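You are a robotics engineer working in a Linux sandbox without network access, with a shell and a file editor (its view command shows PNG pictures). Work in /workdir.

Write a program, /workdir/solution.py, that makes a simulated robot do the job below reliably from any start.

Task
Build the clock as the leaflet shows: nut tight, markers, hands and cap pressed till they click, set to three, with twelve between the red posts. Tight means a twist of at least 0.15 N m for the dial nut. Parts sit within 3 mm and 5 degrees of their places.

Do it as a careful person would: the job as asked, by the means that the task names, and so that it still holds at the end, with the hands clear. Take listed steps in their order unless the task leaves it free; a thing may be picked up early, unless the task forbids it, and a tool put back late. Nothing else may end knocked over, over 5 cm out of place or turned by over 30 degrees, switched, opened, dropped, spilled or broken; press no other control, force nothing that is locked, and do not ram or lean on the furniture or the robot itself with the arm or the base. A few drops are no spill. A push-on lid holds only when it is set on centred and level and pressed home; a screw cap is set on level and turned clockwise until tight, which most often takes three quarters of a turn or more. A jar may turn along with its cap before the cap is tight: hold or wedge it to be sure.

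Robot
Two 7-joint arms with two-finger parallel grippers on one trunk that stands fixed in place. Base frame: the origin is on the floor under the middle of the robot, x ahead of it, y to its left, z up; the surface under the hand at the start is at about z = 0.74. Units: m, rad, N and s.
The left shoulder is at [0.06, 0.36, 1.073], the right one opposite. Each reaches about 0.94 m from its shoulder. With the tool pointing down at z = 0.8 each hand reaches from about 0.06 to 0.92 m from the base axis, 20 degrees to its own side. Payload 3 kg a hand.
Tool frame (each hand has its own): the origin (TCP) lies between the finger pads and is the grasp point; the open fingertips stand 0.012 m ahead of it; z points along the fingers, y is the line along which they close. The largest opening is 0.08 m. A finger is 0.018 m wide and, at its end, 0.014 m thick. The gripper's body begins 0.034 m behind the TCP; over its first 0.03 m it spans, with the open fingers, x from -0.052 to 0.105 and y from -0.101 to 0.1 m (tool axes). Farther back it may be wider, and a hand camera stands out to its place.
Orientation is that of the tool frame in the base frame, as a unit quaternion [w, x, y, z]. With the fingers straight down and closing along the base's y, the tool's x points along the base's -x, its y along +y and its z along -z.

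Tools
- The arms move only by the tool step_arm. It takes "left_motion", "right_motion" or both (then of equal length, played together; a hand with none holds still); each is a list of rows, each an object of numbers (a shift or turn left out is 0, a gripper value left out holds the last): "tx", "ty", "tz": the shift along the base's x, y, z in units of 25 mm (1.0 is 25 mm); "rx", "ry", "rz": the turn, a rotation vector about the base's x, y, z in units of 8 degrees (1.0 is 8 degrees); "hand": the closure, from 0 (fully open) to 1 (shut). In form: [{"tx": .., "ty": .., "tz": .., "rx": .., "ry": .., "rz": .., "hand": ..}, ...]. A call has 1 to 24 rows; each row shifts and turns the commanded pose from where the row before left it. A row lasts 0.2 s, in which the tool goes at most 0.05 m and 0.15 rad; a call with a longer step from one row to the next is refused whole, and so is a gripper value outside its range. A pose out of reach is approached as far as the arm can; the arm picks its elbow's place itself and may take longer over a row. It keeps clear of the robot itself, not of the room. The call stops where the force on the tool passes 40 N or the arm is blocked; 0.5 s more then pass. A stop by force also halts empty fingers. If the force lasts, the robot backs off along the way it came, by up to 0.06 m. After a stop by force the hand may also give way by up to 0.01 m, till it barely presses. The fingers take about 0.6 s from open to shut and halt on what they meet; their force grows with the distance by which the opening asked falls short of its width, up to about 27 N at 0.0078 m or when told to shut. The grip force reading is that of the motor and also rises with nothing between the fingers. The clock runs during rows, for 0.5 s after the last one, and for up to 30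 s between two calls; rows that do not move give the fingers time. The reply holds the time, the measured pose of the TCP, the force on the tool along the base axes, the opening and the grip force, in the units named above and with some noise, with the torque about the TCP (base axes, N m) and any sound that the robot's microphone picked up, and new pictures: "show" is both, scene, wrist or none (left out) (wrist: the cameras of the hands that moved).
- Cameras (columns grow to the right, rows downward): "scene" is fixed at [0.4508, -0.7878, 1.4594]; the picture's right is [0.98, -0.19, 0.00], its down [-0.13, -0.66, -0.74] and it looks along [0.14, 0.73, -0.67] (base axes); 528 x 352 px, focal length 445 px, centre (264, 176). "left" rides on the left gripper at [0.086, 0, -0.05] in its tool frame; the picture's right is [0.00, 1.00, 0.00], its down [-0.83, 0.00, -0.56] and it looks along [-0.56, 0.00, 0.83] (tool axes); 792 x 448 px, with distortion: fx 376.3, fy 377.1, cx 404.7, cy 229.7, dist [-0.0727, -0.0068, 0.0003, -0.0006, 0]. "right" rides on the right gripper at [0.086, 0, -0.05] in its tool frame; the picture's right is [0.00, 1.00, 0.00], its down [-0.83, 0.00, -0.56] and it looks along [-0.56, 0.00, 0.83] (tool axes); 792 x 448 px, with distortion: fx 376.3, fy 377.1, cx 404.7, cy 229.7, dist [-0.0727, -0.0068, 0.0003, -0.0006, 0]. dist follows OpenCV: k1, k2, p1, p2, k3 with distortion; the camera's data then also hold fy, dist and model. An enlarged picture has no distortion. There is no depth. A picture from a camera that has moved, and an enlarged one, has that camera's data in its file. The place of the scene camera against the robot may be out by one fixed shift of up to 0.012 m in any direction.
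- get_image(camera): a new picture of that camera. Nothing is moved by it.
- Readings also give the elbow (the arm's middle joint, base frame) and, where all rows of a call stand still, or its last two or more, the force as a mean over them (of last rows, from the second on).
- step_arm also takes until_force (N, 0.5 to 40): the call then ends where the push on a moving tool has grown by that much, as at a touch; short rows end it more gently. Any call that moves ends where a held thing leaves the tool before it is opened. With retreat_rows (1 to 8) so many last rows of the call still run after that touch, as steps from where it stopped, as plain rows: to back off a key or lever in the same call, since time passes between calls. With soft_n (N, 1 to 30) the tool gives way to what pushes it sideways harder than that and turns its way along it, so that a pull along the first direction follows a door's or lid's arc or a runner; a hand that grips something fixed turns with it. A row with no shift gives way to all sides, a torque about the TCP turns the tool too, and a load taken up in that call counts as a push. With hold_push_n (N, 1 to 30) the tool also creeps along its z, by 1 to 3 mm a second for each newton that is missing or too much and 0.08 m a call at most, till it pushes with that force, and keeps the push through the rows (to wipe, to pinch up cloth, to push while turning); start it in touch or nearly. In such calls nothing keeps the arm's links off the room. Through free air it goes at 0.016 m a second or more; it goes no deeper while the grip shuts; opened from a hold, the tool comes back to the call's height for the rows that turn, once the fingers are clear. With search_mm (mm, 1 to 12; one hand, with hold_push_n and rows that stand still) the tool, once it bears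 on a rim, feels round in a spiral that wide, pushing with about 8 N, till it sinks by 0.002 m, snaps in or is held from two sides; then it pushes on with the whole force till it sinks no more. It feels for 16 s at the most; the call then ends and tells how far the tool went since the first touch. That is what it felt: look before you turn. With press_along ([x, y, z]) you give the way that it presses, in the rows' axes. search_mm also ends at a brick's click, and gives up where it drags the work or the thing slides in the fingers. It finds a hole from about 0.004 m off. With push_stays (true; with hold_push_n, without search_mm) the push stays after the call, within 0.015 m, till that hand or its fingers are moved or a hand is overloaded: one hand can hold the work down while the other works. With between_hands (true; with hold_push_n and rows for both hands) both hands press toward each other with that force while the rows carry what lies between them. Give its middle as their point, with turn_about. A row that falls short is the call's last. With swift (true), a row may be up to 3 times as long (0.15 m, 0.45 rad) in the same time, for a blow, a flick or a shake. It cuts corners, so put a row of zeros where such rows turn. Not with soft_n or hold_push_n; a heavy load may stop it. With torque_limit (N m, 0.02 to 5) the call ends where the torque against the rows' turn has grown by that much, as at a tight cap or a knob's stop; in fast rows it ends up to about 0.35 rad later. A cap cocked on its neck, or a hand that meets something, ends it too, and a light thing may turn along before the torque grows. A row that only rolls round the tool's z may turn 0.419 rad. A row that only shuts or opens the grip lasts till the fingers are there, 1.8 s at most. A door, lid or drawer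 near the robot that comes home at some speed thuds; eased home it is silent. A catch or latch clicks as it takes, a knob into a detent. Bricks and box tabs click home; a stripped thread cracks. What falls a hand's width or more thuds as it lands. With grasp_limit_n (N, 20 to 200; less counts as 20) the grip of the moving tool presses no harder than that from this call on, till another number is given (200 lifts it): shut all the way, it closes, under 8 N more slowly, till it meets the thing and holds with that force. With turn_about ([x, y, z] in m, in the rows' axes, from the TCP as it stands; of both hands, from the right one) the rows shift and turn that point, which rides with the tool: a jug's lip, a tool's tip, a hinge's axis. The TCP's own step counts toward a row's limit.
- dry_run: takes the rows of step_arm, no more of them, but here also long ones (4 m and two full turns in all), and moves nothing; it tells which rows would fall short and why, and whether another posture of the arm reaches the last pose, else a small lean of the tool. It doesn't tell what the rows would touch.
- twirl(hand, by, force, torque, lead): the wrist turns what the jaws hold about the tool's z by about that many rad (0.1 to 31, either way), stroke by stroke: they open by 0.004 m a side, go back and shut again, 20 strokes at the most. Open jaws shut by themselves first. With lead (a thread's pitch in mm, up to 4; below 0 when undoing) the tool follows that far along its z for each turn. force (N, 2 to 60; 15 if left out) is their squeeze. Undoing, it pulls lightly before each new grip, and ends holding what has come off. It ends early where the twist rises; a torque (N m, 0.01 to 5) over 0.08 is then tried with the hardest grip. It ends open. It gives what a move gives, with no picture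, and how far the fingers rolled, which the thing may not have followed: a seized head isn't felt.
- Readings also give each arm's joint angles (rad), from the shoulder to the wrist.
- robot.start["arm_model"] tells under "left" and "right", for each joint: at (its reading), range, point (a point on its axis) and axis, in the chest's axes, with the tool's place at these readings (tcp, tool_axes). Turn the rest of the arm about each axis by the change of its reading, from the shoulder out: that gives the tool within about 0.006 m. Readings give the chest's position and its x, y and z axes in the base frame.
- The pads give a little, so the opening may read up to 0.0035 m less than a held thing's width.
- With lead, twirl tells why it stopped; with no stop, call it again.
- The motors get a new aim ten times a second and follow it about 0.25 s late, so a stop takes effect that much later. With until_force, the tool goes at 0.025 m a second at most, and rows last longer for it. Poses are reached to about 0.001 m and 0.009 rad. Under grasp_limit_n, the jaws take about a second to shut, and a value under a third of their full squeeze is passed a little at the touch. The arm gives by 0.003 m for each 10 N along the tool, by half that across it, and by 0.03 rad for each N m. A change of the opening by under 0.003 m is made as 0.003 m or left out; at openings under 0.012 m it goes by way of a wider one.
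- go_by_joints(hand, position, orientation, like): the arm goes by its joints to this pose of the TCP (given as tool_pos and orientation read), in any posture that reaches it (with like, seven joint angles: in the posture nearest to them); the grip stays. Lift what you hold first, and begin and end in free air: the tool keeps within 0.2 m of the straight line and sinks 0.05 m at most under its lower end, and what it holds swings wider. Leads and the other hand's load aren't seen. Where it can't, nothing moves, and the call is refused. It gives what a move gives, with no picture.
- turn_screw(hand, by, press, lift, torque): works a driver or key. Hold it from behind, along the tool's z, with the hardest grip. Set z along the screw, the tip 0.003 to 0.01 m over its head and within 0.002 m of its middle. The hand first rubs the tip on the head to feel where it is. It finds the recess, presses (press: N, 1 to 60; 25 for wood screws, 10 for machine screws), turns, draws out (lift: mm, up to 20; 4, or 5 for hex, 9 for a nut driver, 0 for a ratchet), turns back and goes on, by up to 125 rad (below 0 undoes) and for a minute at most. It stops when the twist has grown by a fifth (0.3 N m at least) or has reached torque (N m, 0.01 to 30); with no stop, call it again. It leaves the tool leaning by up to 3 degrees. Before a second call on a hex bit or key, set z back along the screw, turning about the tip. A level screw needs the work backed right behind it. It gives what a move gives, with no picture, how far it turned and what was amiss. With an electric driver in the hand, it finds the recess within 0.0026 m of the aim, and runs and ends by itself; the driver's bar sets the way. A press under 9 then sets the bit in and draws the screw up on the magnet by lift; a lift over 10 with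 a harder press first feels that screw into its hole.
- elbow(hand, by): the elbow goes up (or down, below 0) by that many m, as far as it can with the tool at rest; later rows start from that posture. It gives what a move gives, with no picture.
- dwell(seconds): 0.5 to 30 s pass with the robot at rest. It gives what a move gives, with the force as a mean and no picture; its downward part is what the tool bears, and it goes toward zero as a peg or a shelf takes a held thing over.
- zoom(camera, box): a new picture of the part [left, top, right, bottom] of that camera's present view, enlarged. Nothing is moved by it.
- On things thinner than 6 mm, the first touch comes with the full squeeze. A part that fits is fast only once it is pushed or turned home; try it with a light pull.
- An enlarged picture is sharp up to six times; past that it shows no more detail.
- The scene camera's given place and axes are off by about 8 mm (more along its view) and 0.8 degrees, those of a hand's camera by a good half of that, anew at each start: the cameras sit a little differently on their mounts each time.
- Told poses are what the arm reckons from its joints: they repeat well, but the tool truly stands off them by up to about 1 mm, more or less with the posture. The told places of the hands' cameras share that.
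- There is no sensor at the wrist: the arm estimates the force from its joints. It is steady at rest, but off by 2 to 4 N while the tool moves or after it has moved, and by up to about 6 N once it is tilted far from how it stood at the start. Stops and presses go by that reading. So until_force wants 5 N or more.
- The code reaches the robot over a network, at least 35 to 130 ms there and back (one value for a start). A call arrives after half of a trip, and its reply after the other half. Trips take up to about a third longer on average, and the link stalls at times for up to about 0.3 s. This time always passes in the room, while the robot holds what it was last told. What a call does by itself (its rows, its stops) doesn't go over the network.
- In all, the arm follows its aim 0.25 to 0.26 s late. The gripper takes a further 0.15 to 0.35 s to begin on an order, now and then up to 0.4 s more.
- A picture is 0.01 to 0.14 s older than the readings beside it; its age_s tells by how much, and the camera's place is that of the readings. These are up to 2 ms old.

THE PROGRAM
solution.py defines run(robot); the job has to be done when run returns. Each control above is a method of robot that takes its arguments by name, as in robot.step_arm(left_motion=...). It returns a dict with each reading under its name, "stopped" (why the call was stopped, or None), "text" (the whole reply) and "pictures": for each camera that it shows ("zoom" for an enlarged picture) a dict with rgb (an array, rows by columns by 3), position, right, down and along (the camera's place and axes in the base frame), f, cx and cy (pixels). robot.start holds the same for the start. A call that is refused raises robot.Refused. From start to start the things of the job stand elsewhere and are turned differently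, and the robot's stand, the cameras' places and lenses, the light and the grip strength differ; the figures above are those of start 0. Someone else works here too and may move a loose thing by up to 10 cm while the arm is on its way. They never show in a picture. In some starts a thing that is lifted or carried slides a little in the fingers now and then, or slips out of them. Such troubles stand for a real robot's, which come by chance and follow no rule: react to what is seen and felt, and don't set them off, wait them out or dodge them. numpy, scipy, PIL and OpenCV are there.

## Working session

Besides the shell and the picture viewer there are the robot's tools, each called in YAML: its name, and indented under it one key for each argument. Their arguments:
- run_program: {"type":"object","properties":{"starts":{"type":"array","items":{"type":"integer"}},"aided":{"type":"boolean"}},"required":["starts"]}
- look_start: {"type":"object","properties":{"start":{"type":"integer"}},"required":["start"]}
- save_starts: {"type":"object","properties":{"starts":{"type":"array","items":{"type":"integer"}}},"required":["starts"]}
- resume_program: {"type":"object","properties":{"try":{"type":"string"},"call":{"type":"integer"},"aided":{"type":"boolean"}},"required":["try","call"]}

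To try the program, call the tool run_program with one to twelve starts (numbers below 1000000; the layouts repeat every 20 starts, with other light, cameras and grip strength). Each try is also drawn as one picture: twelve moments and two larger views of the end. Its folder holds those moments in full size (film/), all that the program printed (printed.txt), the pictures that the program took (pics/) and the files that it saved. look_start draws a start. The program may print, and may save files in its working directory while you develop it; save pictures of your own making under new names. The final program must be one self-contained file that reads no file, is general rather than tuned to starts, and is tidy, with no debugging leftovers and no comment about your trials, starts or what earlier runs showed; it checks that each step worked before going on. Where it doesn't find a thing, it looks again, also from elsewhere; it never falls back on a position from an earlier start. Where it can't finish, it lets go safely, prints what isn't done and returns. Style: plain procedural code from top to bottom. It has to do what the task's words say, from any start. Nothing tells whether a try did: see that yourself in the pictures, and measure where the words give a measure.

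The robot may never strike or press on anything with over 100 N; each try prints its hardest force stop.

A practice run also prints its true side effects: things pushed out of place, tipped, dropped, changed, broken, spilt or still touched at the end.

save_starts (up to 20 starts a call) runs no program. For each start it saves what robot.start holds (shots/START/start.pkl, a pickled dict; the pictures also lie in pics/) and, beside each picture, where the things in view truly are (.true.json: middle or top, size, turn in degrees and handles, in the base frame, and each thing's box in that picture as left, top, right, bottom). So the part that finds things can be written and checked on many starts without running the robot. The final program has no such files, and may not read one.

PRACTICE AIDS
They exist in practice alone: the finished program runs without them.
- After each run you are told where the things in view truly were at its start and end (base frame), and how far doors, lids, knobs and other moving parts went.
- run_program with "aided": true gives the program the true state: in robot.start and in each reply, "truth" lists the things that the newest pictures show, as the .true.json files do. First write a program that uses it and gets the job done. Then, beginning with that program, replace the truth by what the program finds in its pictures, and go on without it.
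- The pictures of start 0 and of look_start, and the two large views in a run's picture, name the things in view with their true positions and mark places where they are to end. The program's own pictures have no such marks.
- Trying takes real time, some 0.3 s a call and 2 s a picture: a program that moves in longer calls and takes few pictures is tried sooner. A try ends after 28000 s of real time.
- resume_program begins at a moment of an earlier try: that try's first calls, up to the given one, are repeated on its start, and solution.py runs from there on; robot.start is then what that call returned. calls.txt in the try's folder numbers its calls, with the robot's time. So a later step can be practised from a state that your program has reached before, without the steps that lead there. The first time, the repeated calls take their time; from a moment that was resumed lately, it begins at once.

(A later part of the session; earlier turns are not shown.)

```bash
cd /workdir; cat dev/p6_parts.py
```

```text
# ---------------------------------------------------------------- finding and picking up the round parts

def part_size(part):
    return part.blade[-1][0] if len(part.blade) else part.radius


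def part_doubts(part, level, height):
    return doubts(level, height, 3 * DEG if len(part.blade) else 0.0)


def part_corners(part, pose, margin=0.0):
    """Points round a part's body and round the end of its pin."""
    rings = [ring(part.radius + margin, z, 12) for z in (margin, -part.height - margin)]
    return place(pose, np.vstack(rings + [ring(part.pin_radius, -part.height - part.pin, 12)])[:, :3])


def hide_part(view, part, pose, margin=MM):
    hide(view, part_corners(part, pose, margin))
    if len(part.blade):
        blade = [(x, side * (y + margin), -part.height) for x, y in [(0, 4 * MM), *part.blade] for side in (-1, 1)]
        hide(view, place(pose, blade))


def over_clock(point, half=PANEL_HALF):
    return np.abs(place(inverse(W.panel), point)[:2]).max() < half


def look_poses(hand, spot, distance, pitch):
    """Tool poses from which a hand can look at a spot, within its reach and away from the trunk and the room's sides."""
    poses = [viewpoint(hand, spot, distance, yaw * DEG, pitch) for yaw in (0, -30, 30, -60, 60, -90, 90)]
    return [pose for pose in poses if spare_reach(hand, pose) > 5 * MM and spare_roll(hand, pose) > 8 * DEG
            and not cramped(hand, pose) and pose[0] > 0.33 and place(tool_frame(pose), HAND_POINTS)[:, 1].max() < 0.5]


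def examine(hand, name, spot):
    """Looks from two sides for a part that lies in any way near a spot. Returns its pose, or None."""
    part, views = PARTS[name], []
    inward = np.clip(bearing(W.cradle[:3, 3] - spot), -45 * DEG, 45 * DEG)
    pairs = [(abs(a[3] + b[3] - 2 * inward) + abs(b[3] - a[3] - 90 * DEG) + 9 * (looker != hand), looker, a, b)
             for looker in HANDS for a, b in permutations(look_poses(looker, spot, 0.2, 15 * DEG), 2) if b[3] - a[3] > 50 * DEG]
    if not pairs:
        return None
    _, hand, *poses = min(pairs, key=lambda pair: pair[0])
    for pose in poses:
        travel(hand, pose)
        views.append(close_view(hand, spot, part_size(part) + 22 * MM))
    pose, score = fit_stray(views, part, spot)
    tint = looks_like(views, name, pose)
    print("   stray", name, spot * 1000, middle_of(part, pose) * 1000, round(lean_of(pose) / DEG), round(bearing(-pose[:, 2]) / DEG), round(score, 2), tint)
    if score < 0.61 or not tint:
        return None
    W.examined = SimpleNamespace(pose=pose, views=views)
    for view in views:
        hide_part(view, part, pose, 1.5 * MM)
        view.edges = cv2.dilate(np.uint8(np.abs(edge_field(view.shade, view.clear)) > 0.3), np.ones((7, 7), np.uint8))
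    return pose


def is_examined(pose):
    return W.examined is not None and W.examined.pose is pose


def strays(name, view, near, within):
    """Yields the poses of parts that have fallen or been moved to within some distance of a point, likeliest first."""
    part, spots = PARTS[name], []
    on_panel = W.panel[2, 3] + part.height / 2
    for spot in find_patches(view, name, W.table + BOARD + part.height)[:40]:
        higher = on_level(view, project(view, spot), on_panel)
        spots.append(higher if W.panel_seated and over_clock(higher) else spot)
    for lifted in (0, part.pin) if W.panel_seated else ():
        poses = find_parts(view, name, on_panel + part.height / 2 + lifted)
        spots += [middle_of(part, pose) for pose in poses if over_clock(pose[:3, 3])]
    done = [(hole_point(hour), 11 * MM) for hour in W.filled]
    done += [(W.panel[:3, 3], 25 * MM)] * (name in ("large marker", "small marker", "minute hand"))
    found = [spot_stray(view, part, spot) for spot in spots if apart(spot, near) < within and is_in_front(spot)]
    for spot, score in sorted(found, key=lambda item: apart(item[0], near) / within / 4 - item[1])[:6 + len(done)]:
        if score > 0.55 and all(apart(spot, point) > reach for point, reach in done + W.dismissed):
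            W.dismissed.append((spot, 10 * MM))
            pose = examine(view.hand, name, spot)
            if pose is not None and all(apart(pose[:3, 3], point) > 4 * MM for point, _ in done):
                yield pose


def is_in_front(point):
    """Whether a point lies well in front of the leaflet, which stands behind the cradle, or to its side."""
    return point[0] < W.cradle[0, 3] + 135 * MM or point[1] > W.cradle[1, 3] + 0.2


def sightings(name, hand):
    """Yields rough poses of loose parts of this kind: near where one was lost or put, then as laid out, then anywhere."""
    spot, W.lost, W.dismissed, views, tried = W.lost, None, [], [], []
    if spot is not None:
        if W.taken is not None and apart(spot, W.taken[:3, 3]) < 15 * MM:
            yield W.taken
        for pose in look_poses(hand, np.r_[spot[:2], W.table + 30 * MM], 0.27, 22 * DEG)[::3]:
            travel(hand, pose)
            yield from strays(name, wide_view(hand), spot, 0.2)
    for view in look_around(hand):
        views.append(view)
        for pose in find_parts(view, name)[:3] if any(view is known for known in W.views) else ():
            if (is_in_front(pose[:3, 3]) or likeness([view], partial(round_outline, PARTS[name]), pose) > 0.7) and sum(
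                    apart(pose[:3, 3], point) < 5 * MM for point in tried) < 2:
                tried.append(pose[:3, 3])
                yield pose
                W.views.clear()
                break
    for view in views[::-1]:
        yield from strays(name, view, W.cradle[:3, 3] if spot is None else spot, 0.6)


def measure_part(hand, name, rough, yaw):
    """Comes down over a part that seems upright, looking at it from two heights. Returns its pose, or None."""
    part, pose, views = PARTS[name], rough, []
    outline = partial(round_outline, part)
    for height, span in ((max(W.table + CARRY - rough[2, 3], 80 * MM), 12 * MM), (FINGERTIP + 22 * MM, 6 * MM)):
        travel(hand, pose_at(pose[:3, 3] + height * UP, yaw))
        views.append(close_view(hand, place(pose, [(0, 0, 0), (part_size(part), 0, 0)]), part.radius + span + 4 * MM))
        pose = search(views[-1:], partial(round_outline, without_blade(part)), [pose], span, 0.5 * MM)[0]
        if len(part.blade):
            pose = aim_blade(views[-1:], part, pose, 25)[0]
        doubt = part_doubts(part, MM, 0) + doubts(ray=along_ray(views[-1], pose[:3, 3], 3 * MM))
        pose = fit(views[-1:], outline, pose, doubt)[0]
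        score = likeness(views[-1:], outline, pose)
        print("   part", name, pose[:3, 3] * 1000, round(score, 2), tint_fits(views[-1], name, pose))
        if score < 0.5:
            return None
    both = fit(views, outline, pose, part_doubts(part, 2 * MM, 3 * MM), 2 * MM)[0]
    z = (both[2, 3] + 2 * rough[2, 3]) / 3 if abs(both[2, 3] - rough[2, 3]) < 3 * MM else both[2, 3]
    pose[:3, 3] = on_level(views[-1], project(views[-1], pose[:3, 3]), z)
    detailed = partial(fallen_outline, part)
    if part.pin and evidence(views, detailed, flipped(part, both)) > 0.9 * evidence(views, detailed, both):
        closer = examine(hand, name, middle_of(part, pose))
        pose = pose if closer is None or is_upright(part, closer) else closer
    return pose if looks_like(views, name, pose) else None


def is_upright(part, pose):
    return lean_of(pose) < 9 * DEG or (part.bore and not len(part.blade) and lean_of(pose) > 171 * DEG)


def grip_pose(part, pose, yaw, pitch=0.0, aside=0.0):
    """The tool pose for gripping a part. A lying one is taken at the pads' edge, so that its foot stands out."""
    if is_upright(part, pose) and not pitch:
        return pose_at(middle_of(part, pose) + (part.height / 2 + FINGERTIP - part.grip) * UP + aside * heading(yaw), yaw)
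    goal = pose_at(np.zeros(3), yaw, pitch)
    axes, middle = tool_frame(goal)[:3, :3], middle_of(part, pose)
    x = -7 * MM * np.sign(pitch) if pitch else np.clip(aside - 5.5 * MM * (pose[:3, 2] @ axes[:, 0]), -5.5 * MM, 5.5 * MM)
    above = middle[2] - part_corners(part, pose)[:, 2].min() - min(MM, part.height / 8)
    depth = (min(above, 8 * MM) - (9 * MM - abs(x)) * abs(np.sin(pitch))) / np.cos(pitch)
    goal[:3] = middle - axes @ [x, 0, FINGERTIP - depth]
    return goal


def clutter(part, pose, goal):
    """The share of the spots in the fingers' way at which both of the last close looks showed an edge of another thing."""
    if not is_examined(pose) or over_clock(pose[:3, 3]):
        return 0.0
    across = part.radius + np.arange(0, 20) * MM
    spots = np.stack(np.meshgrid(np.arange(-9, 10) * MM, np.r_[across, -across], np.arange(1, 9) * MM), -1)
    return np.all([lookup(view.edges, project(view, place(tool_frame(goal), spots))) for view in W.examined.views], 0).mean()


def finger_room(part, pose, yaw):
    """How far the open fingers stay from the clock's side or, on top of it, from what is mounted there."""
    middle = middle_of(part, pose)
    fingers = [middle + side * (part.radius + 12 * MM) * heading(yaw + np.pi / 2) for side in (-1, 1)]
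    if not over_clock(middle):
        return min(np.abs(place(inverse(W.cradle), finger)[:2]).max() for finger in fingers) - POST[1] - 9 * MM
    things = [(hole_point(hour), PARTS[hole_kind(hour)].radius) for hour in W.filled] + [(W.panel[:3, 3], 11 * MM)]
    return min(apart(finger, point) - radius - 11 * MM for finger in fingers for point, radius in things)


def plan_grip(hand, name, pose, pointing=None):
    """The best yaw, pitch and sideways shift of the tool for gripping a part, or None if the hand cannot get at it."""
    part, position, options = PARTS[name], pose[:3, 3], []
    floor = part_corners(part, pose)[:, 2].min()
    blade, lying = bearing(pose[:, 0]), 9 * DEG < lean_of(pose) < 171 * DEG
    best_yaw = blade if len(part.blade) else bearing(-pose[:, 2]) if lying else 0.0
    ways = [(pitch * DEG, 0.0) for pitch in (0, 15, -15, 30, 40)] + [(0.0, -5 * MM), (0.0, 5 * MM)] * is_examined(pose)
    for yaw in yaw_choices(hand, position, best_yaw + np.arange(0, 360, 180 if len(part.blade) else 15) * DEG):
        cost = abs(yaw)
        if lying and not len(part.blade):
            cost += {0: 0, 180: 5, 90: 9, 270: 9}.get(round((yaw - best_yaw) / DEG) % 360, 16)
        if pointing is not None and not yaw_choices(hand, W.cradle[:3, 3], [yaw + pointing - blade]):
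            cost += 30
        for pitch, aside in ways:
            goal = grip_pose(part, pose, yaw, pitch, aside)
            short = max(0, 4 * MM - clearance(goal, floor)) + max(0, -finger_room(part, pose, yaw)) + cramped(hand, goal) / 5
            failures = sum(np.exp(-(apart(goal, tried) / (5 * MM)) ** 2 - (wrap(yaw - tried[3], np.pi) / (20 * DEG)) ** 2)
                           for tried in W.failed_grips)
            awkward = 13 * bool(pitch) + abs(pitch) + 4 * bool(aside) + 150 * np.sqrt(clutter(part, pose, goal))
            if spare_reach(hand, goal) > 5 * MM and not is_unsafe(hand, goal):
                options.append((cost + 5 * short / MM + 20 * failures + awkward, yaw, pitch, aside))
    return min(options)[1:] if options else None


def take_part(hand, name, pose, goal):
    """Comes down on a part with open jaws, grips it and lifts it."""
    part, soft, width = PARTS[name], name == "rubber washer", 0.0
    touched = touch_down(hand, goal[2], step=2 * MM)
    if touched and part.height > 5 * MM:
        lift(hand, 0.7 * MM)
    if pose_now(hand)[2] < goal[2] + max(part.grip / 2, 2.5 * MM):
        set_jaws(hand, 0, 20 if soft else 200)
        width = opening(hand)
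    narrowest = min(2 * part.radius, part.height + part.pin + 20 * MM * bool(part.bore)) - (7 if soft else 3.5) * MM
    if not narrowest < width < 2 * part.radius + 4 * MM:
        W.failed_grips.append(goal)
        W.lost = pose[:3, 3]
        raise Trouble(f"the {name} could not be gripped")
    hold(hand, name, pose)
    W.held.pose[1, 3] -= middle_of(part, W.held.pose)[1]
    W.held.gripped = W.held.pose.copy()
    print("   grip", W.held.pose[:3, 3] * 1000, round(goal[3] / DEG), touched)
    move(hand, raised(W.aim[hand], 10 * MM), 0.025)
    rise(hand)


def set_down():
    """Stands the held part on a free spot, as upright as the wrist can manage, to be taken anew. Washers and hands go back
    where they were laid out. The others go on the panel's near edge, where the hand has room to lean far over."""
    hand, name, held = W.held.hand, W.held.name, W.held.pose
    part, pitch = PARTS[name], np.arctan2(held[0, 2], -held[2, 2])
    if W.panel_seated and part.height > 5 * MM and not len(part.blade):
        panel = square(W.panel)
        spot = place(panel, [-81 * MM, SIDE[hand] * 52 * MM, 0])
        pitch = 90 * DEG if abs(pitch) > 100 * DEG and abs(wrap(pitch - 140 * DEG)) < 90 * DEG else pitch * (pitch > -45 * DEG)
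        yaw = bearing(panel[:, 0]) - SIDE[hand] * np.pi * (pitch > 20 * DEG)
    else:
        home = W.homes.get(name, upright(place(square(W.cradle), [-0.17, 0, part.height])))
        spot, pitch = place(home, -part.height * UP), np.clip(pitch, -20 * DEG, 40 * DEG)
        yaws = bearing(home[:, 0]) + np.array([0, np.pi]) if len(part.blade) else np.arange(0, 360, 30) * DEG
        yaw = max(yaw_choices(hand, spot, yaws),
                  key=lambda yaw: min(clearance(pose_at(spot + 10 * MM * UP, yaw, pitch), 0), 4 * MM))
    goal = pose_at(np.zeros(3), yaw, pitch)
    pose = tool_frame(goal) @ held
    goal[:3] = spot - np.r_[middle_of(part, pose)[:2], part_corners(part, pose)[:, 2].min()]
    above = np.r_[goal[:2], W.table + CARRY]
    travel(hand, roomy(hand, pose_at(above, yaw)))
    move(hand, pose_at(above, yaw, pitch))
    if not touch_down(hand, goal[2] + 12 * MM, 9, 4 * MM):
        touch_down(hand, goal[2] - 5 * MM, step=1.5 * MM)
    print("   set down", round(pitch / DEG), (pose_now(hand) - goal)[:3] * 1000)
    let_go()
    rise(hand)
    move(hand, roomy(hand, pose_at(W.aim[hand][:3], yaw)))
    W.lost = spot


def try_to_take(name, hand, pose, pointing):
    """Takes a sighted part. If it lies badly or out of this hand's reach, it is set down in a better way instead.
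    Returns whether it was there."""
    part = PARTS[name]
    taker = hand if plan_grip(hand, name, pose, pointing) else other(hand)
    plan = plan_grip(taker, name, pose, pointing)
    if plan is None:
        return False
    yaw, pitch, aside = plan
    direct = is_upright(part, pose) and not pitch and not aside
    if not direct and not is_examined(pose):
        pose = examine(taker, name, middle_of(part, pose))
        return pose is not None and try_to_take(name, hand, pose, pointing)
    set_jaws(taker, 2 * part.radius + 10 * MM)
    if direct:
        rough = upright(middle_of(part, pose) + part.height / 2 * UP, bearing(pose[:, 0]))
        pose = measure_part(taker, name, rough, yaw)
        if pose is None or not is_upright(part, pose):
            return pose is not None and try_to_take(name, hand, pose, pointing)
        yaw += wrap(bearing(pose[:, 0]) - bearing(rough[:, 0]))
    if is_upright(part, pose) and not over_clock(pose[:3, 3], POST[1]):
        W.homes.setdefault(name, pose)
    goal = grip_pose(part, pose, yaw, pitch, aside)
    if direct:
        travel(taker, raised(goal, part.grip + 5 * MM))
    else:
        print("   plan", taker, round(yaw / DEG), round(pitch / DEG), aside * 1000, round(clutter(part, pose, goal), 3))
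        above = np.r_[goal[:2], W.table + CARRY]
        travel(taker, roomy(taker, pose_at(above, yaw)))
        move(taker, pose_at(above, yaw, pitch))
        touch_down(taker, goal[2] + 25 * MM, step=4 * MM)
    W.taken = pose if direct else None
    for view in W.views:
        hide_part(view, part, pose, 4 * MM)
    take_part(taker, name, pose, goal)
    if abs(W.held.pose[1, 2]) > 0.2 and not len(part.blade):
        W.held.pose = inverse(tool_now(taker)) @ frame(middle_of(part, tool_now(taker) @ W.held.pose) + part.height / 2 * UP)
    if taker != hand or not (direct or name in HOURS and is_upright(part, pose)):
        set_down()
    return True


def fetch(name, hand, pointing=None):
    """Gets a part of this kind upright into the hand, unless it is still there from an earlier attempt."""
    if W.held is not None and W.held.spoiled:
        set_down()
    for _ in range(5):
        if W.held is not None or not any(try_to_take(name, hand, pose, pointing) for pose in sightings(name, hand)):
            break
    if W.held is None:
        raise Trouble(f"the {name} was not found")


def held_outline(part, eye):
    """A part between the pads, which squash it if it is of rubber."""
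    edges, across = round_outline(part, eye), W.held.pose[1, :3]
    squash = (W.held.name == "rubber washer") * max(0.0, 1 - opening(W.held.hand) / (2 * part.radius))
    return edges @ np.kron(np.eye(2), np.eye(3) - squash * np.outer(across, across))


def fit_held(view, part, pose, across, along, tip=0.0):
    """Fits a part between the pads, given how far it may be off across and along the fingers and how far tipped."""
    if len(part.blade):
        aimed, score = aim_blade([view], part, pose, 45)
        pose = aimed if score > 0.3 else pose
    doubt = np.diag([across, 0.4 * MM, along, 0, tip, 3 * DEG * bool(len(part.blade))]) @ np.kron(np.eye(2), view.tool[:3, :3].T)
    return fit([view], partial(held_outline, part), pose, doubt, 1.5 * MM, 0.35)


def fit_slid(view, part, expected, tips):
    """Fits a part that has slid along the fingers and may have tipped by one of these angles."""
    axes = view.tool[:3, :3]
    poses = [frame(slide * axes[:, 2]) @ tipped(expected, tip * axes[:, 1], -part.height / 2 * UP)
             for tip in tips for slide in np.arange(-3 * MM, 9 * MM, 0.4 * MM)]
    pose = search([view], partial(held_outline, without_blade(part)), poses, 0.4 * MM, 0.4 * MM, [axes[:, 1], np.zeros(3)])[0]
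    return fit_held(view, part, pose, 0.5 * MM, 2 * MM, 5 * DEG * (len(tips) > 1))


def measure_held(view):
    """Measures again how the part sits in the jaws, and masks it in the picture."""
    name, expected = W.held.name, view.tool @ W.held.gripped
    part = PARTS[name]
    pose, seen = fit_held(view, part, expected, 2 * MM, 0.1 * MM)
    off = (pose - expected)[:3, 3] @ view.tool[:3, 0]
    pose[:3, 3] -= 0.4 * off * view.tool[:3, 0]
    print("   held", round(off * 1000, 2), (inverse(view.tool) @ pose)[:3, 3] * 1000, round(wrap(bearing(pose[:, 0]) - bearing(expected[:, 0])) / DEG, 1), round(seen, 2))
    seen *= abs(off) < 2 * MM
    for tips, margin in (([0.0], 0.1), (np.arange(-24, 25, 4) * DEG, 0.2)):
        if seen < (0.4 if part.dome else 0.6):
            slid, slid_seen = fit_slid(view, part, expected, tips)
            print("   SLID?", view.tool[:3, :3].T @ (middle_of(part, slid) - middle_of(part, expected)) * 1000, round(lean_of(slid) / DEG), round(slid_seen, 2))
            if slid_seen > max(seen + margin, 0.55):
                pose, seen, W.held.gripped = slid, slid_seen, inverse(view.tool) @ slid
    if seen < 0.35 or not tint_fits(view, name, pose):
        W.held.spoiled = True
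        raise Trouble(f"the {name} is not to be made out in the fingers")
    W.held.pose = inverse(view.tool) @ pose
    hide_part(view, part, pose)


def tool_with(position, yaw):
    """The tool pose at this yaw that has the held part upright, with the middle of its foot at a position."""
    pose = pose_at(np.zeros(3), yaw)
    axis = (tool_frame(pose) @ W.held.pose)[:3, 2]
    pose[4:] = np.cross(axis, UP)[:2] / np.sinc(np.arccos(np.clip(axis[2], -1, 1)) / np.pi)
    pose[:3] = position - place(tool_frame(pose) @ W.held.pose, [0, 0, -PARTS[W.held.name].height])
    return pose


def held_point():
    return place(tool_now(W.held.hand), W.held.pose[:3, 3])
```

```bash
cd /workdir; cat dev/p6b_mount.py
```

```text
# ---------------------------------------------------------------- keeping track of the clock, whose cradle is loose

def shaft_point(height):
    return place(W.movement, [0, 0, height])


def hole_point(hour):
    return place(W.panel, hole_places()[hour])


def seat_point(name):
    """Where the middle of a part's foot belongs."""
    return hole_point(W.hour) if PARTS[name].pin else shaft_point(SEATS[name])


def hand_for(point, preferred="left"):
    if W.held is not None:
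        return W.held.hand
    return preferred if spare_reach(preferred, pose_at(point + 14 * MM * UP)) > 15 * MM else other(preferred)


def follow_clock(pose, former):
    """Moves all that is known of the clock on the table as one of its parts was seen to have moved."""
    now, before = (upright(np.r_[seen[:2, 3], 0], bearing(seen[:, 0])) for seen in (pose, former))
    change = now @ inverse(before)
    W.cradle, W.movement, W.panel = change @ W.cradle, change @ W.movement, change @ W.panel


def measure_dial(hand, point):
    """Measures the dial about a point, past what the hand may hold. Returns the picture."""
    view = close_view(hand, point, 85 * MM)
    if W.held is not None:
        hide_part(view, PARTS[W.held.name], view.tool @ W.held.pose, 3 * MM)
    pose = search([view], dial_outline, turned(W.panel, np.arange(-3, 4) * DEG), 8 * MM, 0.7 * MM)[0]
    pose, seen = fit([view], dial_outline, pose, doubts(2 * MM, MM, DEG))
    print("   dial", (pose - W.panel)[:3, 3] * 1000, round(seen, 2))
    if seen < 0.5:
        raise Trouble("the panel is not where it was")
    follow_clock(pose, W.panel)
    W.panel = pose
    return view


def measure_shaft(views, outline):
    """Measures where the shaft stands. With the panel on, the dial has been measured first."""
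    pose = search(views, outline, [W.movement], (1.6 if W.panel_seated else 5) * MM, 0.4 * MM)[0]
    pose, seen = fit(views, outline, pose, doubts(MM, 0.3 * MM), 0.6 * MM)
    print("   shaft", (pose - W.movement)[:3, 3] * 1000, round(seen, 2), round(likeness(views, outline, pose), 2))
    if seen > 0.45:
        follow_clock(pose, W.movement)
    elif not W.panel_seated:
        raise Trouble("the shaft is not where it was")


def part_at(hand, name):
    """Looks whether a part stands on its seat or a little above it. Returns the pose of its foot, or None."""
    part, highest = without_blade(PARTS[name]), (10 if name == "dial nut" else 5) * MM
    outline = partial(round_outline, part)
    for yaw in (0, -60 * DEG):
        travel(hand, pose_at(seat_point(name) + 62 * MM * UP, yaw))
        if W.panel_seated:
            measure_dial(hand, seat_point(name))
        view = close_view(hand, [seat_point(name), seat_point(name) + 30 * MM * UP], part.radius + 10 * MM)
        if SEATS.get(name, 1) < SEATS["hour hand"]:
            measure_shaft([view], partial(shaft_outline, above=SEATS[name] + part.height + highest - 3 * MM))
        foot = seat_point(name)
        poses = [upright(foot + (part.height + up) * UP) for up in np.arange(-1.5 * MM, highest, 0.4 * MM)]
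        pose = search([view], outline, poses, 1.2 * MM, 0.4 * MM, [heading(yaw + np.pi / 2), np.zeros(3)])[0]
        pose, seen = fit([view], outline, pose, doubts(0.3 * MM, MM), 0.7 * MM)
        print("   sits", (pose[:3, 3] - foot - part.height * UP) * 1000, round(seen, 2), round(likeness([view], outline, pose), 2))
        if seen > 0.45 and tint_fits(view, name, pose):
            return pose @ frame(-part.height * UP)
    return None


def already_there(hand, name):
    """Whether an earlier attempt has left the part in its place."""
    there = W.attempt > 0 and W.held is None and part_at(hand, name) is not None
    W.lost, W.clicked = (None, W.clicked) if there else (W.lost, False)
    return there


def view_dial(hand, yaws):
    """Measures the dial from high up, at the handiest of these yaws. Returns the picture."""
    poses = [viewpoint(hand, W.panel[:3, 3], 0.25, yaw, 15 * DEG) for yaw in yaw_choices(hand, W.panel[:3, 3], yaws)]
    travel(hand, max(poses, key=lambda pose: min(spare_reach(hand, pose), 10 * MM) - cramped(hand, pose)))
    set_jaws(hand, FULL_OPENING)
    return measure_dial(hand, W.panel[:3, 3])


def pointing_to(hour):
    return bearing(W.cradle[:, 0]) - hour * np.pi / 6


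def blade_error(view, name):
    """The angle by which one of the clock's hands, which may droop, has to turn to point to its hour."""
    part, pointing = PARTS[name], pointing_to(HOURS[name])
    outline = partial(blade_outline, part)
    levels = turned(upright(seat_point(name) + part.height * UP, pointing), np.arange(-60, 61) * DEG)
    poses = [tipped(pose, droop * DEG * pose[:3, 1], -part.height / 2 * UP) for pose in levels for droop in (0, 3, 6, 9)]
    pose = search([view], outline, poses, 0, 0.6 * MM)[0]
    pose, seen = fit([view], outline, pose, doubts(0.3 * MM, MM, 3 * DEG, 2 * DEG))
    print("   blade", round(wrap(bearing(pose[:, 0]) - pointing) / DEG, 1), "droop", round(-np.arcsin(pose[2, 0]) / DEG, 1), round(seen, 2), round(likeness([view], outline, pose), 2))
    if seen < 0.4:
        raise Trouble(f"the {name} is not to be seen on the shaft")
    return wrap(pointing - bearing(pose[:, 0]))


# ---------------------------------------------------------------- putting parts on the shaft

def blade_yaw(pointing):
    """The tool's yaw over the clock at which the held hand points this way."""
    hand = W.held.hand
    yaw = pointing - bearing((TOOL_DOWN @ W.held.pose[:3, :3])[:, 0])
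    choices = [wrap(yaw) + turns * 2 * np.pi for turns in (-1, 0, 1)]
    return max(choices, key=lambda choice: spare_roll(hand, pose_at(W.movement[:3, 3], choice)))


def over_shaft(pointing=None):
    """Brings the held part just over the shaft's tip, measuring both. Returns the tool pose that has it on its seat."""
    hand, name, views = W.held.hand, W.held.name, []
    part, yaw = PARTS[name], 0.0 if pointing is None else blade_yaw(pointing)
    aside = max((yaw - 50 * DEG, yaw + 50 * DEG), key=lambda look: spare_roll(hand, pose_at(W.movement[:3, 3], look)))
    for look in (aside, yaw):
        beside = 13 * MM * bool(len(part.blade)) * heading(look + np.pi / 2)
        (move if views else travel)(hand, tool_with(shaft_point(SHAFT[-1][1]) + 12 * MM * UP + beside, look))
        if W.panel_seated and not views:
            measure_dial(hand, W.panel[:3, 3])
        tip = place(tool_now(hand) @ W.held.pose, [part_size(part), 0, -part.height])
        views.append(close_view(hand, [shaft_point(SEATS[name] - 8 * MM), held_point(), tip], part.radius + 7 * MM))
        measure_held(views[-1])
    measure_shaft(views, partial(stack_outline, name))
    yaw = 0.0 if pointing is None else blade_yaw(pointing)
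    move(hand, tool_with(shaft_point(SHAFT[-1][1] + 2.5 * MM), yaw), 0.05)
    return tool_with(seat_point(name), yaw)


def slide_on(hand, goal, slack, caught=0.0):
    """Lowers the held part to within some slack of its seat, feeling for the opening if it bears on a rim.
    Otherwise it is lifted off again, unless it is low enough to have been caught."""
    def within(height):
        print("   down", (pose_now(hand) - goal)[:3] * 1000)
        return W.clicked or pose_now(hand)[2] < goal[2] + height

    touch_down(hand, goal[2] - 2.5 * MM, step=1.5 * MM)
    if within(slack):
        return
    push(hand, 8, search_mm=2.5)
    if not within(min(slack, 4 * MM)):
        touch_down(hand, goal[2] - 2.5 * MM, step=1.5 * MM)
    if within(max(slack, caught)):
        return
    rise(hand)
    W.held.spoiled = W.attempt % 2 == 1
    raise Trouble(f"the {W.held.name} does not go on")


def press_with_fingers(hand, name, force):
    """Presses on a part's top with the fingertips, which stand to both sides of the shaft if it goes through."""
    part = PARTS[name]
    pose = pose_at(seat_point(name) + (part.height + FINGERTIP) * UP)
    set_jaws(hand, 6 * MM if len(part.blade) else 3 * part.bore)
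    travel(hand, raised(pose, 20 * MM))
    touch_down(hand, pose[2] - 3 * MM, step=1.2 * MM)
    push(hand, force)
    print("   top press", (pose_now(hand) - pose)[:3] * 1000, W.clicked)
    lift(hand, 30 * MM)


def fit_washer(name):
    hand = hand_for(shaft_point(SHAFT[-1][1]))
    if not already_there(hand, name):
        fetch(name, hand)
        slide_on(hand, over_shaft(), SHAFT[0][1] - SEATS[name] - 3 * MM)
        let_go()
    for _ in range(2):
        pose = part_at(hand, name)
        if pose is not None and pose[2, 3] < seat_point(name)[2] + 2.5 * MM:
            return
        press_with_fingers(hand, name, 6)
    W.lost = seat_point(name)
    raise Trouble(f"the {name} does not lie flat in its place")


def nut_is_tight(hand):
    """Whether a short further turn meets a twist well over the one asked for."""
    width = 2 * PARTS["dial nut"].radius
    if spare_roll(hand, W.aim[hand] - np.r_[0, 0, 0, 30 * DEG, 0, 0]) < 0:
        move(hand, W.aim[hand] + np.r_[0, 0, 0, 45 * DEG, 0, 0])
    gripped, start = grip(hand, width), W.aim[hand].copy()
    stopped = play({hand: [start - np.r_[0, 0, 0, angle, 0, 0] for angle in np.arange(3, 16, 3) * DEG]}, torque_limit=NUT_TWIST)
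    print("   twist", round((pose_now(hand) - start)[3] / DEG, 1), bool(stopped))
    return gripped and stopped is not None and "torque" in stopped


def twirl(hand, angle, lead):
    """Turns the nut clockwise stroke by stroke. Returns whether the twist has risen."""
    stopped = note(W.robot.twirl(hand=hand, by=angle, force=15, torque=NUT_TWIST, lead=lead / MM))["stopped"]
    follow_wrist(hand)
    return "twist" in (stopped or "")


def tighten_nut():
    """Starts the nut on its thread and runs it down, taking it afresh where it stands after every few turns."""
    hand, name = hand_for(shaft_point(SHAFT[-1][1])), "dial nut"
    part, tight = PARTS[name], False
    if not already_there(hand, name):
        fetch(name, hand)
        slide_on(hand, over_shaft(), 8.2 * MM, 13 * MM)
        W.held = None
        twirl(hand, 12, NUT_PITCH)
        lift(hand, 30 * MM)
    for _ in range(7):
        pose = part_at(hand, name)
        if pose is None:
            W.lost = seat_point(name)
            raise Trouble("the dial nut is not on the bush")
        left = max(pose[2, 3] - seat_point(name)[2], 0.0)
        if tight and left < 2.5 * MM:
            return
        set_jaws(hand, 2 * part.radius + 10 * MM)
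        move(hand, grip_pose(part, upright(seat_point(name) + (part.height + left / 2) * UP), W.aim[hand][3]), 0.05)
        tight = twirl(hand, 31, NUT_PITCH / 2) and nut_is_tight(hand)
        set_jaws(hand, 2 * part.radius + 10 * MM)
        lift(hand, 30 * MM)
    raise Trouble("the dial nut does not come tight")


def turn_hand(hand, name, angle):
    """Turns a hand by its hub while it is still loose on the shaft."""
    part, seat = PARTS[name], seat_point(name)
    yaws = yaw_choices(hand, seat, pointing_to(HOURS[name]) - angle + np.array([0, np.pi]))
    yaw = next((yaw for yaw in yaws if spare_roll(hand, pose_at(seat, yaw + angle)) > 3 * DEG), yaws[0])
    goal = grip_pose(part, upright(seat + (part.height + MM) * UP), yaw)
    set_jaws(hand, 2 * part.radius + 8 * MM)
    travel(hand, raised(goal, 30 * MM))
    touch_down(hand, goal[2], step=3 * MM)
    set_jaws(hand, 0)
    play(lines({hand: W.aim[hand] + np.r_[0, 0, 0, angle, 0, 0]}, 0.03), torque_limit=0.25)
    set_jaws(hand, 2 * part.radius + 8 * MM)
    lift(hand, 30 * MM)


def fit_hand(name, preferred):
    """A hand may turn in the jaws and is fast once it has clicked, so it is pressed home only when it is seen to point right.
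    The look goes along its blade, which droops while it is loose."""
    hand, hour = hand_for(shaft_point(SHAFT[-1][1]), preferred), HOURS[name]
    if not already_there(hand, name):
        fetch(name, hand, pointing_to(hour))
        slide_on(hand, over_shaft(pointing_to(hour)), 3 * MM)
        let_go()
    for _ in range(6):
        if W.clicked:
            return
        error = blade_error(view_dial(hand, pointing_to(hour) + np.array([0, np.pi])), name)
        if abs(error) > (1.5 + W.attempt / 2) * DEG:
            turn_hand(hand, name, error)
        else:
            press_with_fingers(hand, name, 30)
    if not W.clicked:
        raise Trouble(f"the {name} does not click home at {hour}")


def click_home(hand, name):
    """Presses the held part home, and then with the fingertips if it has not clicked."""
    if W.held is not None:
        push(hand, 20)
        print("   pushed", W.clicked)
        let_go()
    for force in (28, 30, 30):
        if W.clicked:
            return
        if part_at(hand, name) is None:
            W.lost = seat_point(name)
            raise Trouble(f"the {name} is not in its place")
        press_with_fingers(hand, name, force)
    if not W.clicked:
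        raise Trouble(f"the {name} does not click")


def fit_cap():
    hand, name = hand_for(shaft_point(SHAFT[-1][1])), "cap"
    if not already_there(hand, name):
        fetch(name, hand)
        slide_on(hand, over_shaft(), 2.2 * MM)
    click_home(hand, name)


# ---------------------------------------------------------------- the markers

def over_hole(hour):
    """Brings the held marker just over its hole, measuring both. Returns the tool pose that has it on its seat."""
    hand, part = W.held.hand, PARTS[W.held.name]
    travel(hand, tool_with(hole_point(hour) + 60 * MM * UP, 0.0))
    measure_dial(hand, hole_point(hour))
    move(hand, tool_with(hole_point(hour) + (part.pin + 10 * MM) * UP, 0.0))
    view = close_view(hand, [hole_point(hour), held_point()], 14 * MM)
    measure_held(view)
    outline = partial(hole_outline, hole_kind(hour))
    hole = search([view], outline, [upright(hole_point(hour))], 2 * MM, 0.3 * MM)[0]
    hole, seen = fit([view], outline, hole, doubts(MM, 0.3 * MM), 0.6 * MM)
    print("   hole", hour, (hole[:3, 3] - hole_point(hour)) * 1000, round(seen, 2))
    middle = (hole[:3, 3] + hole_point(hour)) / 2 if seen > 0.45 else hole_point(hour)
    move(hand, tool_with(middle + (part.pin + 2 * MM) * UP, 0.0), 0.03)
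    return tool_with(middle, 0.0)


def set_marker(name):
    """Sets a marker into one of the empty holes of its size, the farthest first: those may need the right hand."""
    if W.attempt == 0:
        empty = [hour for hour in range(12) if hole_kind(hour) == name and hour not in W.filled]
        W.hour = max(empty, key=lambda hour: apart(hole_point(hour), shoulder("left")))
    hand = hand_for(hole_point(W.hour))
    if not already_there(hand, name):
        fetch(name, hand)
        slide_on(hand, over_hole(W.hour), 2.3 * MM)
    click_home(hand, name)
    W.filled.add(W.hour)
```

```bash
cd /workdir; cat dev/p7_panel.py; cat dev/rec.py dev/t37.py
```

```text
# ---------------------------------------------------------------- the panel
# It is too wide for one pair of jaws and too low to be pinched by its faces, so it is carried between the
# shut left fingers and the two open right fingers, which lean so that their tips reach under its edges.

def square(pose):
    """The same square thing with its x axis toward the side that faces most nearly forward."""
    yaw = bearing(pose[:, 0])
    return pose @ upright((0, 0, 0), wrap(yaw, np.pi / 2) - yaw)


def measure_panel(hand, rough):
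    travel(hand, viewpoint(hand, rough[:3, 3], 0.24, 0.0, 15 * DEG))
    view = close_view(hand, place(rough, hole_places()), 35 * MM)
    pose = search([view], panel_outline, turned(rough, np.arange(-8, 9) * DEG), 16 * MM, MM)[0]
    pose = fit([view], panel_outline, pose, doubts(4 * MM, 8 * MM, 3 * DEG, 4 * DEG), 4 * MM)[0]
    pose, seen = fit([view], panel_outline, pose, doubts(2 * MM, MM, 2 * DEG, 0.5 * DEG))
    print("   panel", pose[:3, 3] * 1000, turn_vector(pose[:3, :3]) / DEG, round(seen, 2))
    return pose if seen > 0.6 else None


def locate_panel():
    for view in look_around("right"):
        rough = find_panel(view, W.table + PANEL_ON_BLOCK)
        panel = None if rough is None else measure_panel("right", rough)
        if panel is not None:
            return square(panel)
    raise Trouble("the panel was not found")


def panel_grips(panel):
    """For each hand, the tool pose at which its fingers just touch the panel's lower edge."""
    grips = {}
    for hand, x in (("left", -38 * MM), ("right", -12 * MM)):
        edge = place(panel, [x, SIDE[hand] * PANEL_HALF, -PANEL_THICKNESS])
        if hand == "left":
            pose = pose_at(edge, azimuth(hand, edge) - 170 * DEG, 22 * DEG)
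            touch = [8.5 * MM, 12 * MM, 9 * MM]
        else:
            pose = pose_at(edge, bearing(panel[:, 0]) + 90 * DEG, -10 * DEG)
            touch = [-9 * MM, 0, 7 * MM]
        pose[:3] -= tool_frame(pose)[:3, :3] @ touch
        grips[hand] = pose
    return grips


def push_panel(panel, distance):
    """Slides the panel on its block toward the left arm, with the right fingers astride its far corner. Returns its new pose."""
    hand, way = "right", unit(panel[:3, :3] @ np.array([-1, 1, 0]))
    corner = place(panel, [PANEL_HALF, -PANEL_HALF, -0.8 * PANEL_THICKNESS])
    touch = pose_at(corner + (FULL_OPENING / 2 - 9 * MM) * way + FINGERTIP * UP, bearing(-way))
    set_jaws(hand, FULL_OPENING)
    travel(hand, shifted(touch, 14 * MM * UP - 8 * MM * way))
    if not touch_down(hand, touch[2], 8, 2 * MM):
        play(lines({hand: shifted(touch, distance * way)}, 0.02), until_force=12)
        move(hand, shifted(W.aim[hand], -4 * MM * way), 0.02)
    lift(hand, 40 * MM)
    moved = measure_panel(hand, frame(distance * way) @ panel)
    return locate_panel() if moved is None else square(moved)


def press_panel(panel):
    """Presses on the panel with the right fingertips to both sides of the shaft."""
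    hand, pose = "right", pose_at(panel[:3, 3] + FINGERTIP * UP)
    set_jaws(hand, 40 * MM)
    travel(hand, raised(pose, 8 * MM))
    touch_down(hand, pose[2] - 12 * MM, 8)
    push(hand, 10)
    lift(hand, 50 * MM)


def panel_in_hands(guess):
    """The pose of the panel between the hands, as the left camera sees it."""
    view = close_view("left", place(guess, hole_places()), 20 * MM)
    pose = search([view], panel_outline, turned(guess, np.arange(-4, 5) * DEG), 8 * MM, 0.5 * MM)[0]
    pose, seen = fit([view], panel_outline, pose, doubts(2 * MM, 3 * MM, 2 * DEG, 1.5 * DEG), 1.5 * MM)
    print("   carried", pose[:3, 3] * 1000, (pose - guess)[:3, 3] * 1000, turn_vector(pose[:3, :3]) / DEG, round(seen, 2))
    if seen < 0.4:
        raise Trouble("the panel is not between the hands")
    return pose


def carry(panel, goal, speed):
    """Moves both hands as one, so that the panel goes from one pose to another. Returns where it then is."""
    change = np.r_[goal[:3, 3] - panel[:3, 3], turn_vector(goal[:3, :3] @ panel[:3, :3].T)]
    steps = int(np.ceil(max(1, (np.linalg.norm(change[:3]) + 0.15 * np.linalg.norm(change[3:])) / (0.2 * speed))))
    moves = [frame(panel[:3, 3] + share * change[:3], turn(share * change[3:]) @ panel[:3, :3]) @ inverse(panel)
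             for share in np.arange(1, steps + 1) / steps]
    stopped = play({hand: [tool_pose(step @ tool_frame(W.aim[hand]), W.aim[hand][3]) for step in moves] for hand in HANDS})
    if stopped:
        raise Trouble(f"carrying the panel was stopped: {stopped}")
    return panel_in_hands(goal)


def across():
    """The level direction from the left hand to the right one."""
    return unit(np.r_[(W.aim["right"] - W.aim["left"])[:2], 0])


def close_hands(by, speed):
    play(lines({hand: shifted(W.aim[hand], SIDE[hand] * by * across()) for hand in HANDS}, speed))


def clasp_panel(panel):
    """Brings a hand to either side of the panel and presses them together."""
    grips, gap = panel_grips(panel), 7 * MM
    print("   spare", [(round(spare_reach(h, grips[h]), 3), round(spare_roll(h, grips[h]) / DEG)) for h in HANDS])
    inward = unit(np.r_[(grips["right"] - grips["left"])[:2], 0])
    wide = {hand: shifted(grips[hand], -SIDE[hand] * gap * inward) for hand in HANDS}
    set_jaws("left", 0)
    set_jaws("right", FULL_OPENING)
    travel("right", raised(wide["right"], 0.1))
    cross("left", shifted(wide["left"], [-0.08, 0.12, 0.1]))
    move("left", raised(wide["left"], 0.1))
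    move_hands({hand: raised(wide[hand], 20 * MM) for hand in HANDS}, 0.1)
    moved = apart(panel_in_hands(panel)[:3, 3], panel[:3, 3]) > 5 * MM
    if moved or any(touch_down(hand, wide[hand][2], 8, 2 * MM) for hand in HANDS):
        raise Trouble("the hands do not come down beside the panel")
    rest()
    free = {hand: reading(hand, "contact_force") for hand in HANDS}
    close_hands(gap, 0.02)
    for _ in range(16):
        rest()
        squeeze = [-SIDE[hand] * (reading(hand, "contact_force") - free[hand]) @ inward for hand in HANDS]
        if np.mean(squeeze) > 15:
            print("   squeeze", np.array(squeeze))
            return
        close_hands(0.8 * MM, 0.02)
    raise Trouble("the hands do not close on the panel")


def cradle_stayed(panel):
    """Whether the left camera, past the carried panel, sees the cradle where it was."""
    view = close_view("left", place(W.cradle, [(x, y, SEAT) for x in (-0.1, 0.1) for y in (-0.1, 0.1)]), 10 * MM)
    hide(view, place(panel, [(x, y, z) for x in (-0.093, 0.093) for y in (-0.093, 0.093) for z in (0, -PANEL_THICKNESS)]))
    cradle, cradle_score = search([view], cradle_outline, [W.cradle], 8 * MM, MM)
    movement, movement_score = search([view], movement_outline, [W.movement], 8 * MM, MM)
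    print("   stayed", (cradle - W.cradle)[:3, 3] * 1000, round(cradle_score, 2), (movement - W.movement)[:3, 3] * 1000, round(movement_score, 2))
    return any(score > 0.25 and apart(pose[:3, 3], former[:3, 3]) < 3.5 * MM
               for score, pose, former in ((cradle_score, cradle, W.cradle), (movement_score, movement, W.movement)))


def carry_panel(panel):
    """Lifts the clasped panel over the shaft and lowers it down the bush, trying a little to each side if it bears on it.
    If the cradle has been moved meanwhile, the panel goes back onto its block."""
    def over(height, aside=np.zeros(3)):
        return upright(shaft_point(height + PANEL_THICKNESS) + aside, bearing(square(W.cradle)[:, 0]))

    home, high, bush = panel_in_hands(panel), over(SHAFT[-1][1] + 15 * MM), SHAFT[0][1]
    lifted = frame((high[2, 3] - home[2, 3]) * UP) @ home
    panel = carry(home, lifted, 0.03)
    panel = carry(panel, frame(0.17 * unit((lifted - high)[:3, 3])) @ high, 0.06)
    if not cradle_stayed(panel):
        carry(carry(panel, lifted, 0.06), frame(-2 * MM * UP) @ home, 0.02)
        raise Trouble("the cradle is not where it was")
    panel = carry(panel, high, 0.06)
    panel = carry(panel, over(SHAFT[-1][1] + 3 * MM), 0.015)
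    for aside in [np.zeros(3), *(0.8 * MM * heading(np.arange(6) * np.pi / 3))]:
        panel = carry(panel, over(bush + 2 * MM, aside), 0.015)
        panel = carry(panel, over(bush - 3 * MM, aside), 0.015)
        if panel[2, 3] < over(bush - 1.5 * MM)[2, 3]:
            panel = carry(panel, over(27 * MM), 0.015)
            carry(panel, over(22 * MM), 0.015)
            return


def seat_panel():
    views = []
    for yaw in (-45, 45):
        travel("left", viewpoint("left", shaft_point(40 * MM), 0.17, yaw * DEG, 0.0))
        views.append(close_view("left", shaft_point(40 * MM), 30 * MM))
    measure_shaft(views, partial(shaft_outline, above=27 * MM))
    panel = locate_panel()
    if apart(panel[:3, 3], W.movement[:3, 3]) > 12 * MM:
        for _ in range(2):
            distance = min(16 * MM - spare_reach("left", panel_grips(panel)["left"]), 48 * MM - W.pushed)
            if distance > 6 * MM:
                moved = push_panel(panel, distance)
                W.pushed, panel = W.pushed + apart(moved[:3, 3], panel[:3, 3]), moved
        try:
            clasp_panel(panel)
            carry_panel(panel)
        finally:
            close_hands(-10 * MM, 0.01)
            W.aim = {hand: pose_now(hand) for hand in HANDS}
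            move_hands({hand: raised(W.aim[hand], max(0.0, W.table + 0.17 - W.aim[hand][2])) for hand in HANDS}, 0.1)
        W.views.clear()
        panel = measure_panel("right", W.panel)
    for _ in range(4):
        if panel is None:
            break
        flat = abs(panel[2, 3] - W.panel[2, 3]) < 1.5 * MM and lean_of(panel) < 1.2 * DEG
        if flat and apart(panel[:3, 3], W.cradle[:3, 3]) < 3 * MM:
            W.panel_seated = True
            return
        press_panel(panel)
        panel = measure_panel("right", W.panel)
    raise Trouble("the panel does not lie in the cradle")
# replays recorded pictures: r=Rec(run); r.state(step); r.view(call)
import glob,json,pickle,re,os,sys,time
exec(''.join(open(f).read() for f in sorted(glob.glob('/workdir/dev/p[0-9]*.py'))))
np.set_printoptions(suppress=True,precision=2,linewidth=200)
class Rec:
    def __init__(s,run):
        s.run=run; s.d=d='/workdir/runs/'+run
        zc=[int(l.split()[0]) for l in open(d+'/calls.txt') if l.split()[-1]=='zoom']
        fs=sorted(glob.glob(d+'/pics/*_zoom.json'),key=lambda f:int(os.path.basename(f).split('_')[0]))
        s.files=dict(zip(zc,fs)); s.moves=[]; s.off={}; s.steps={}
        for l in open(d+'/log.txt'):
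            m=re.match(r'  #(\d+) .*? ([lr]) \[([^\]]*)\] F\[[^\]]*\] w(-?[\d.]+)',l)
            if m: s.moves.append((int(m.group(1)),{'l':'left','r':'right'}[m.group(2)],float(m.group(4))/1000,np.array(m.group(3).split(),float)/1000))
            m=re.match(r'== step (\d+) .*call (\d+)',l)
            if m: s.steps[int(m.group(1))]=int(m.group(2))
        s.ends=sorted(int(f[-8:-4]) for f in glob.glob(d+'/v*.jpg'))
    def state(s,step):
        vars(W).update(pickle.load(open(f'{s.d}/ck{step}.pkl','rb'))[1]); W.views=[]; W.robot=s; W.settled=True
    def calls(s,step):
        return [n for n in s.ends if s.steps[step]<n<=s.steps.get(step+1,1e9) and n in s.files]
    def wide(s,n): return all(n-k in s.files for k in range(4)) and not any(n-k in s.ends for k in (1,2,3))
    def pic(s,n):
        p=json.load(open(s.files[n])); p['rgb']=cv2.imread(s.files[n][:-4]+'png')[...,::-1].copy(); return p
    def zoom(s,**k): return {'text':'','pictures':{'zoom':s.pic(s.queue.pop(0))}}
    def tool(s,hand,p):
        if hand not in s.off:
            A=[];b=[]
            for n in s.ends:
                m=[m for m in s.moves if m[0]<n]
                if n in s.files and m and m[-1][1]==hand and n-m[-1][0]<=2:
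                    c=told_camera(json.load(open(s.files[n]))); A.append(np.c_[(c@inverse(W.told_mount[hand]))[:3,:3],np.eye(3)]); b.append(c[:3,3]-m[-1][3])
            A=np.vstack(A); b=np.concatenate(b); x0=np.r_[W.told_mount[hand][:3,3],0,0,0]
            s.off[hand]=least_squares(lambda x:np.r_[(A@x-b)*1000,(x-x0)*30],x0,loss='cauchy',f_scale=.3,x_scale=1e-3).x
        c=told_camera(p); t=c@inverse(W.told_mount[hand]); x=s.off[hand]; t[:3,3]=c[:3,3]-t[:3,:3]@x[:3]-x[3:]; return t
    def view(s,n,hand=None):
        _,h,w,_=[m for m in s.moves if m[0]<n][-1]; hand=hand or h; p=s.pic(n)
        tool=s.tool(hand,p); x,y,z,q=Rotation.from_matrix(tool[:3,:3]).as_quat()
        W.reply={**W.reply,hand+'_tool_pos':tool[:3,3],hand+'_grip_width':w,hand+'_orientation':[q,x,y,z]}
        if s.wide(n): s.queue=list(range(n-3,n+1)); return wide_view(hand)
        return make_view(hand,p,p['rgb'],p['f'],(p['cx']-.5,p['cy']-.5),np.ones(p['rgb'].shape[:2],np.uint8))
def runs(least=20,ck=2):
    return [os.path.basename(d) for d in sorted(glob.glob('/workdir/runs/0*')) if os.path.exists(f'{d}/ck{ck}.pkl') and os.path.exists(d+'/ck0.pkl') and len(glob.glob(d+'/pics/*zoom.json'))>=least]
def draw(v,items,label=''):
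    im=np.clip(np.exp(v.shade)-16,0,255).astype('u1')[...,::-1].copy(); im[v.clear==0]=im[v.clear==0]*.75+20
    for k,(o,p) in enumerate(items):
        for q in traced(v,o,p)[1]:
            if np.abs(q).max()<5000: cv2.circle(im,(int(q[0]*16),int(q[1]*16)),20,[(255,255,0),(0,0,255),(0,255,0)][k%3],-1,cv2.LINE_AA,4)
    return cv2.putText(im,label,(5,28),0,im.shape[1]/900,(0,255,0),2)
def sheet(ims,cols=2,w=792):
    ims=[cv2.resize(i,(w,int(w*.5657)),interpolation=cv2.INTER_AREA) for i in ims]
    while len(ims)%cols: ims.append(0*ims[0])
    cv2.imwrite('/workdir/tmp/a.png',np.vstack([np.hstack(ims[i:i+cols]) for i in range(0,len(ims),cols)]))
exec(open('/workdir/dev/rec.py').read())
ims=[]
def base(half,top,eye): return box_silhouette(half,0,top,eye,12)
for run in ('055_start121','055_start136','055_start132','055_start139','047_start80','047_start82'):
    r=Rec(run); r.state(2)
    n=[n for n in r.calls(2) if not r.wide(n)][0]; v=r.view(n); r.state(3); c=W.cradle
    sc={(h,t):round(search([v],partial(base,h*MM,t*MM),[c],0.6*MM,0.3*MM)[1],2) for h in np.arange(98,116,.5) for t in (4,6,8,9,10,12,14)}
    best=sorted(sc,key=lambda k:-sc[k])[:4]; print(run,[(float(k[0]),k[1],float(sc[k])) for k in best])
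    ims.append(draw(v,[(cradle_outline,c),(partial(base,best[0][0]*MM,best[0][1]*MM),c)]))
sheet(ims[:4])
```

```bash
cd /workdir; sed -i 's/for h in np.arange(98,116,.5) for t in (4,6,8,9,10,12,14)/for h in np.arange(96,110,.5) for t in (10,12,14,16,18,20,22,24,26,28,30,32,34)/' dev/t37.py; time python3 dev/t37.py
```

```text
055_start121 [(103.0, 18, 0.86), (101.5, 22, 0.85), (102.0, 22, 0.85), (102.5, 20, 0.85)]
055_start136 [(101.5, 22, 0.86), (103.0, 18, 0.86), (102.0, 20, 0.85), (102.5, 20, 0.85)]
055_start132 [(101.5, 22, 0.88), (103.0, 18, 0.88), (102.5, 20, 0.87), (102.0, 20, 0.85)]
055_start139 [(102.0, 22, 0.83), (103.0, 20, 0.83), (102.5, 20, 0.82), (103.5, 18, 0.82)]
047_start80 [(102.5, 20, 0.84), (103.5, 18, 0.84), (102.0, 22, 0.83), (103.0, 18, 0.83)]
047_start82 [(102.0, 20, 0.85), (102.5, 20, 0.85), (103.0, 18, 0.85), (101.5, 22, 0.84)]
real	0m2.860s
user	0m2.238s
sys	0m0.361s
```

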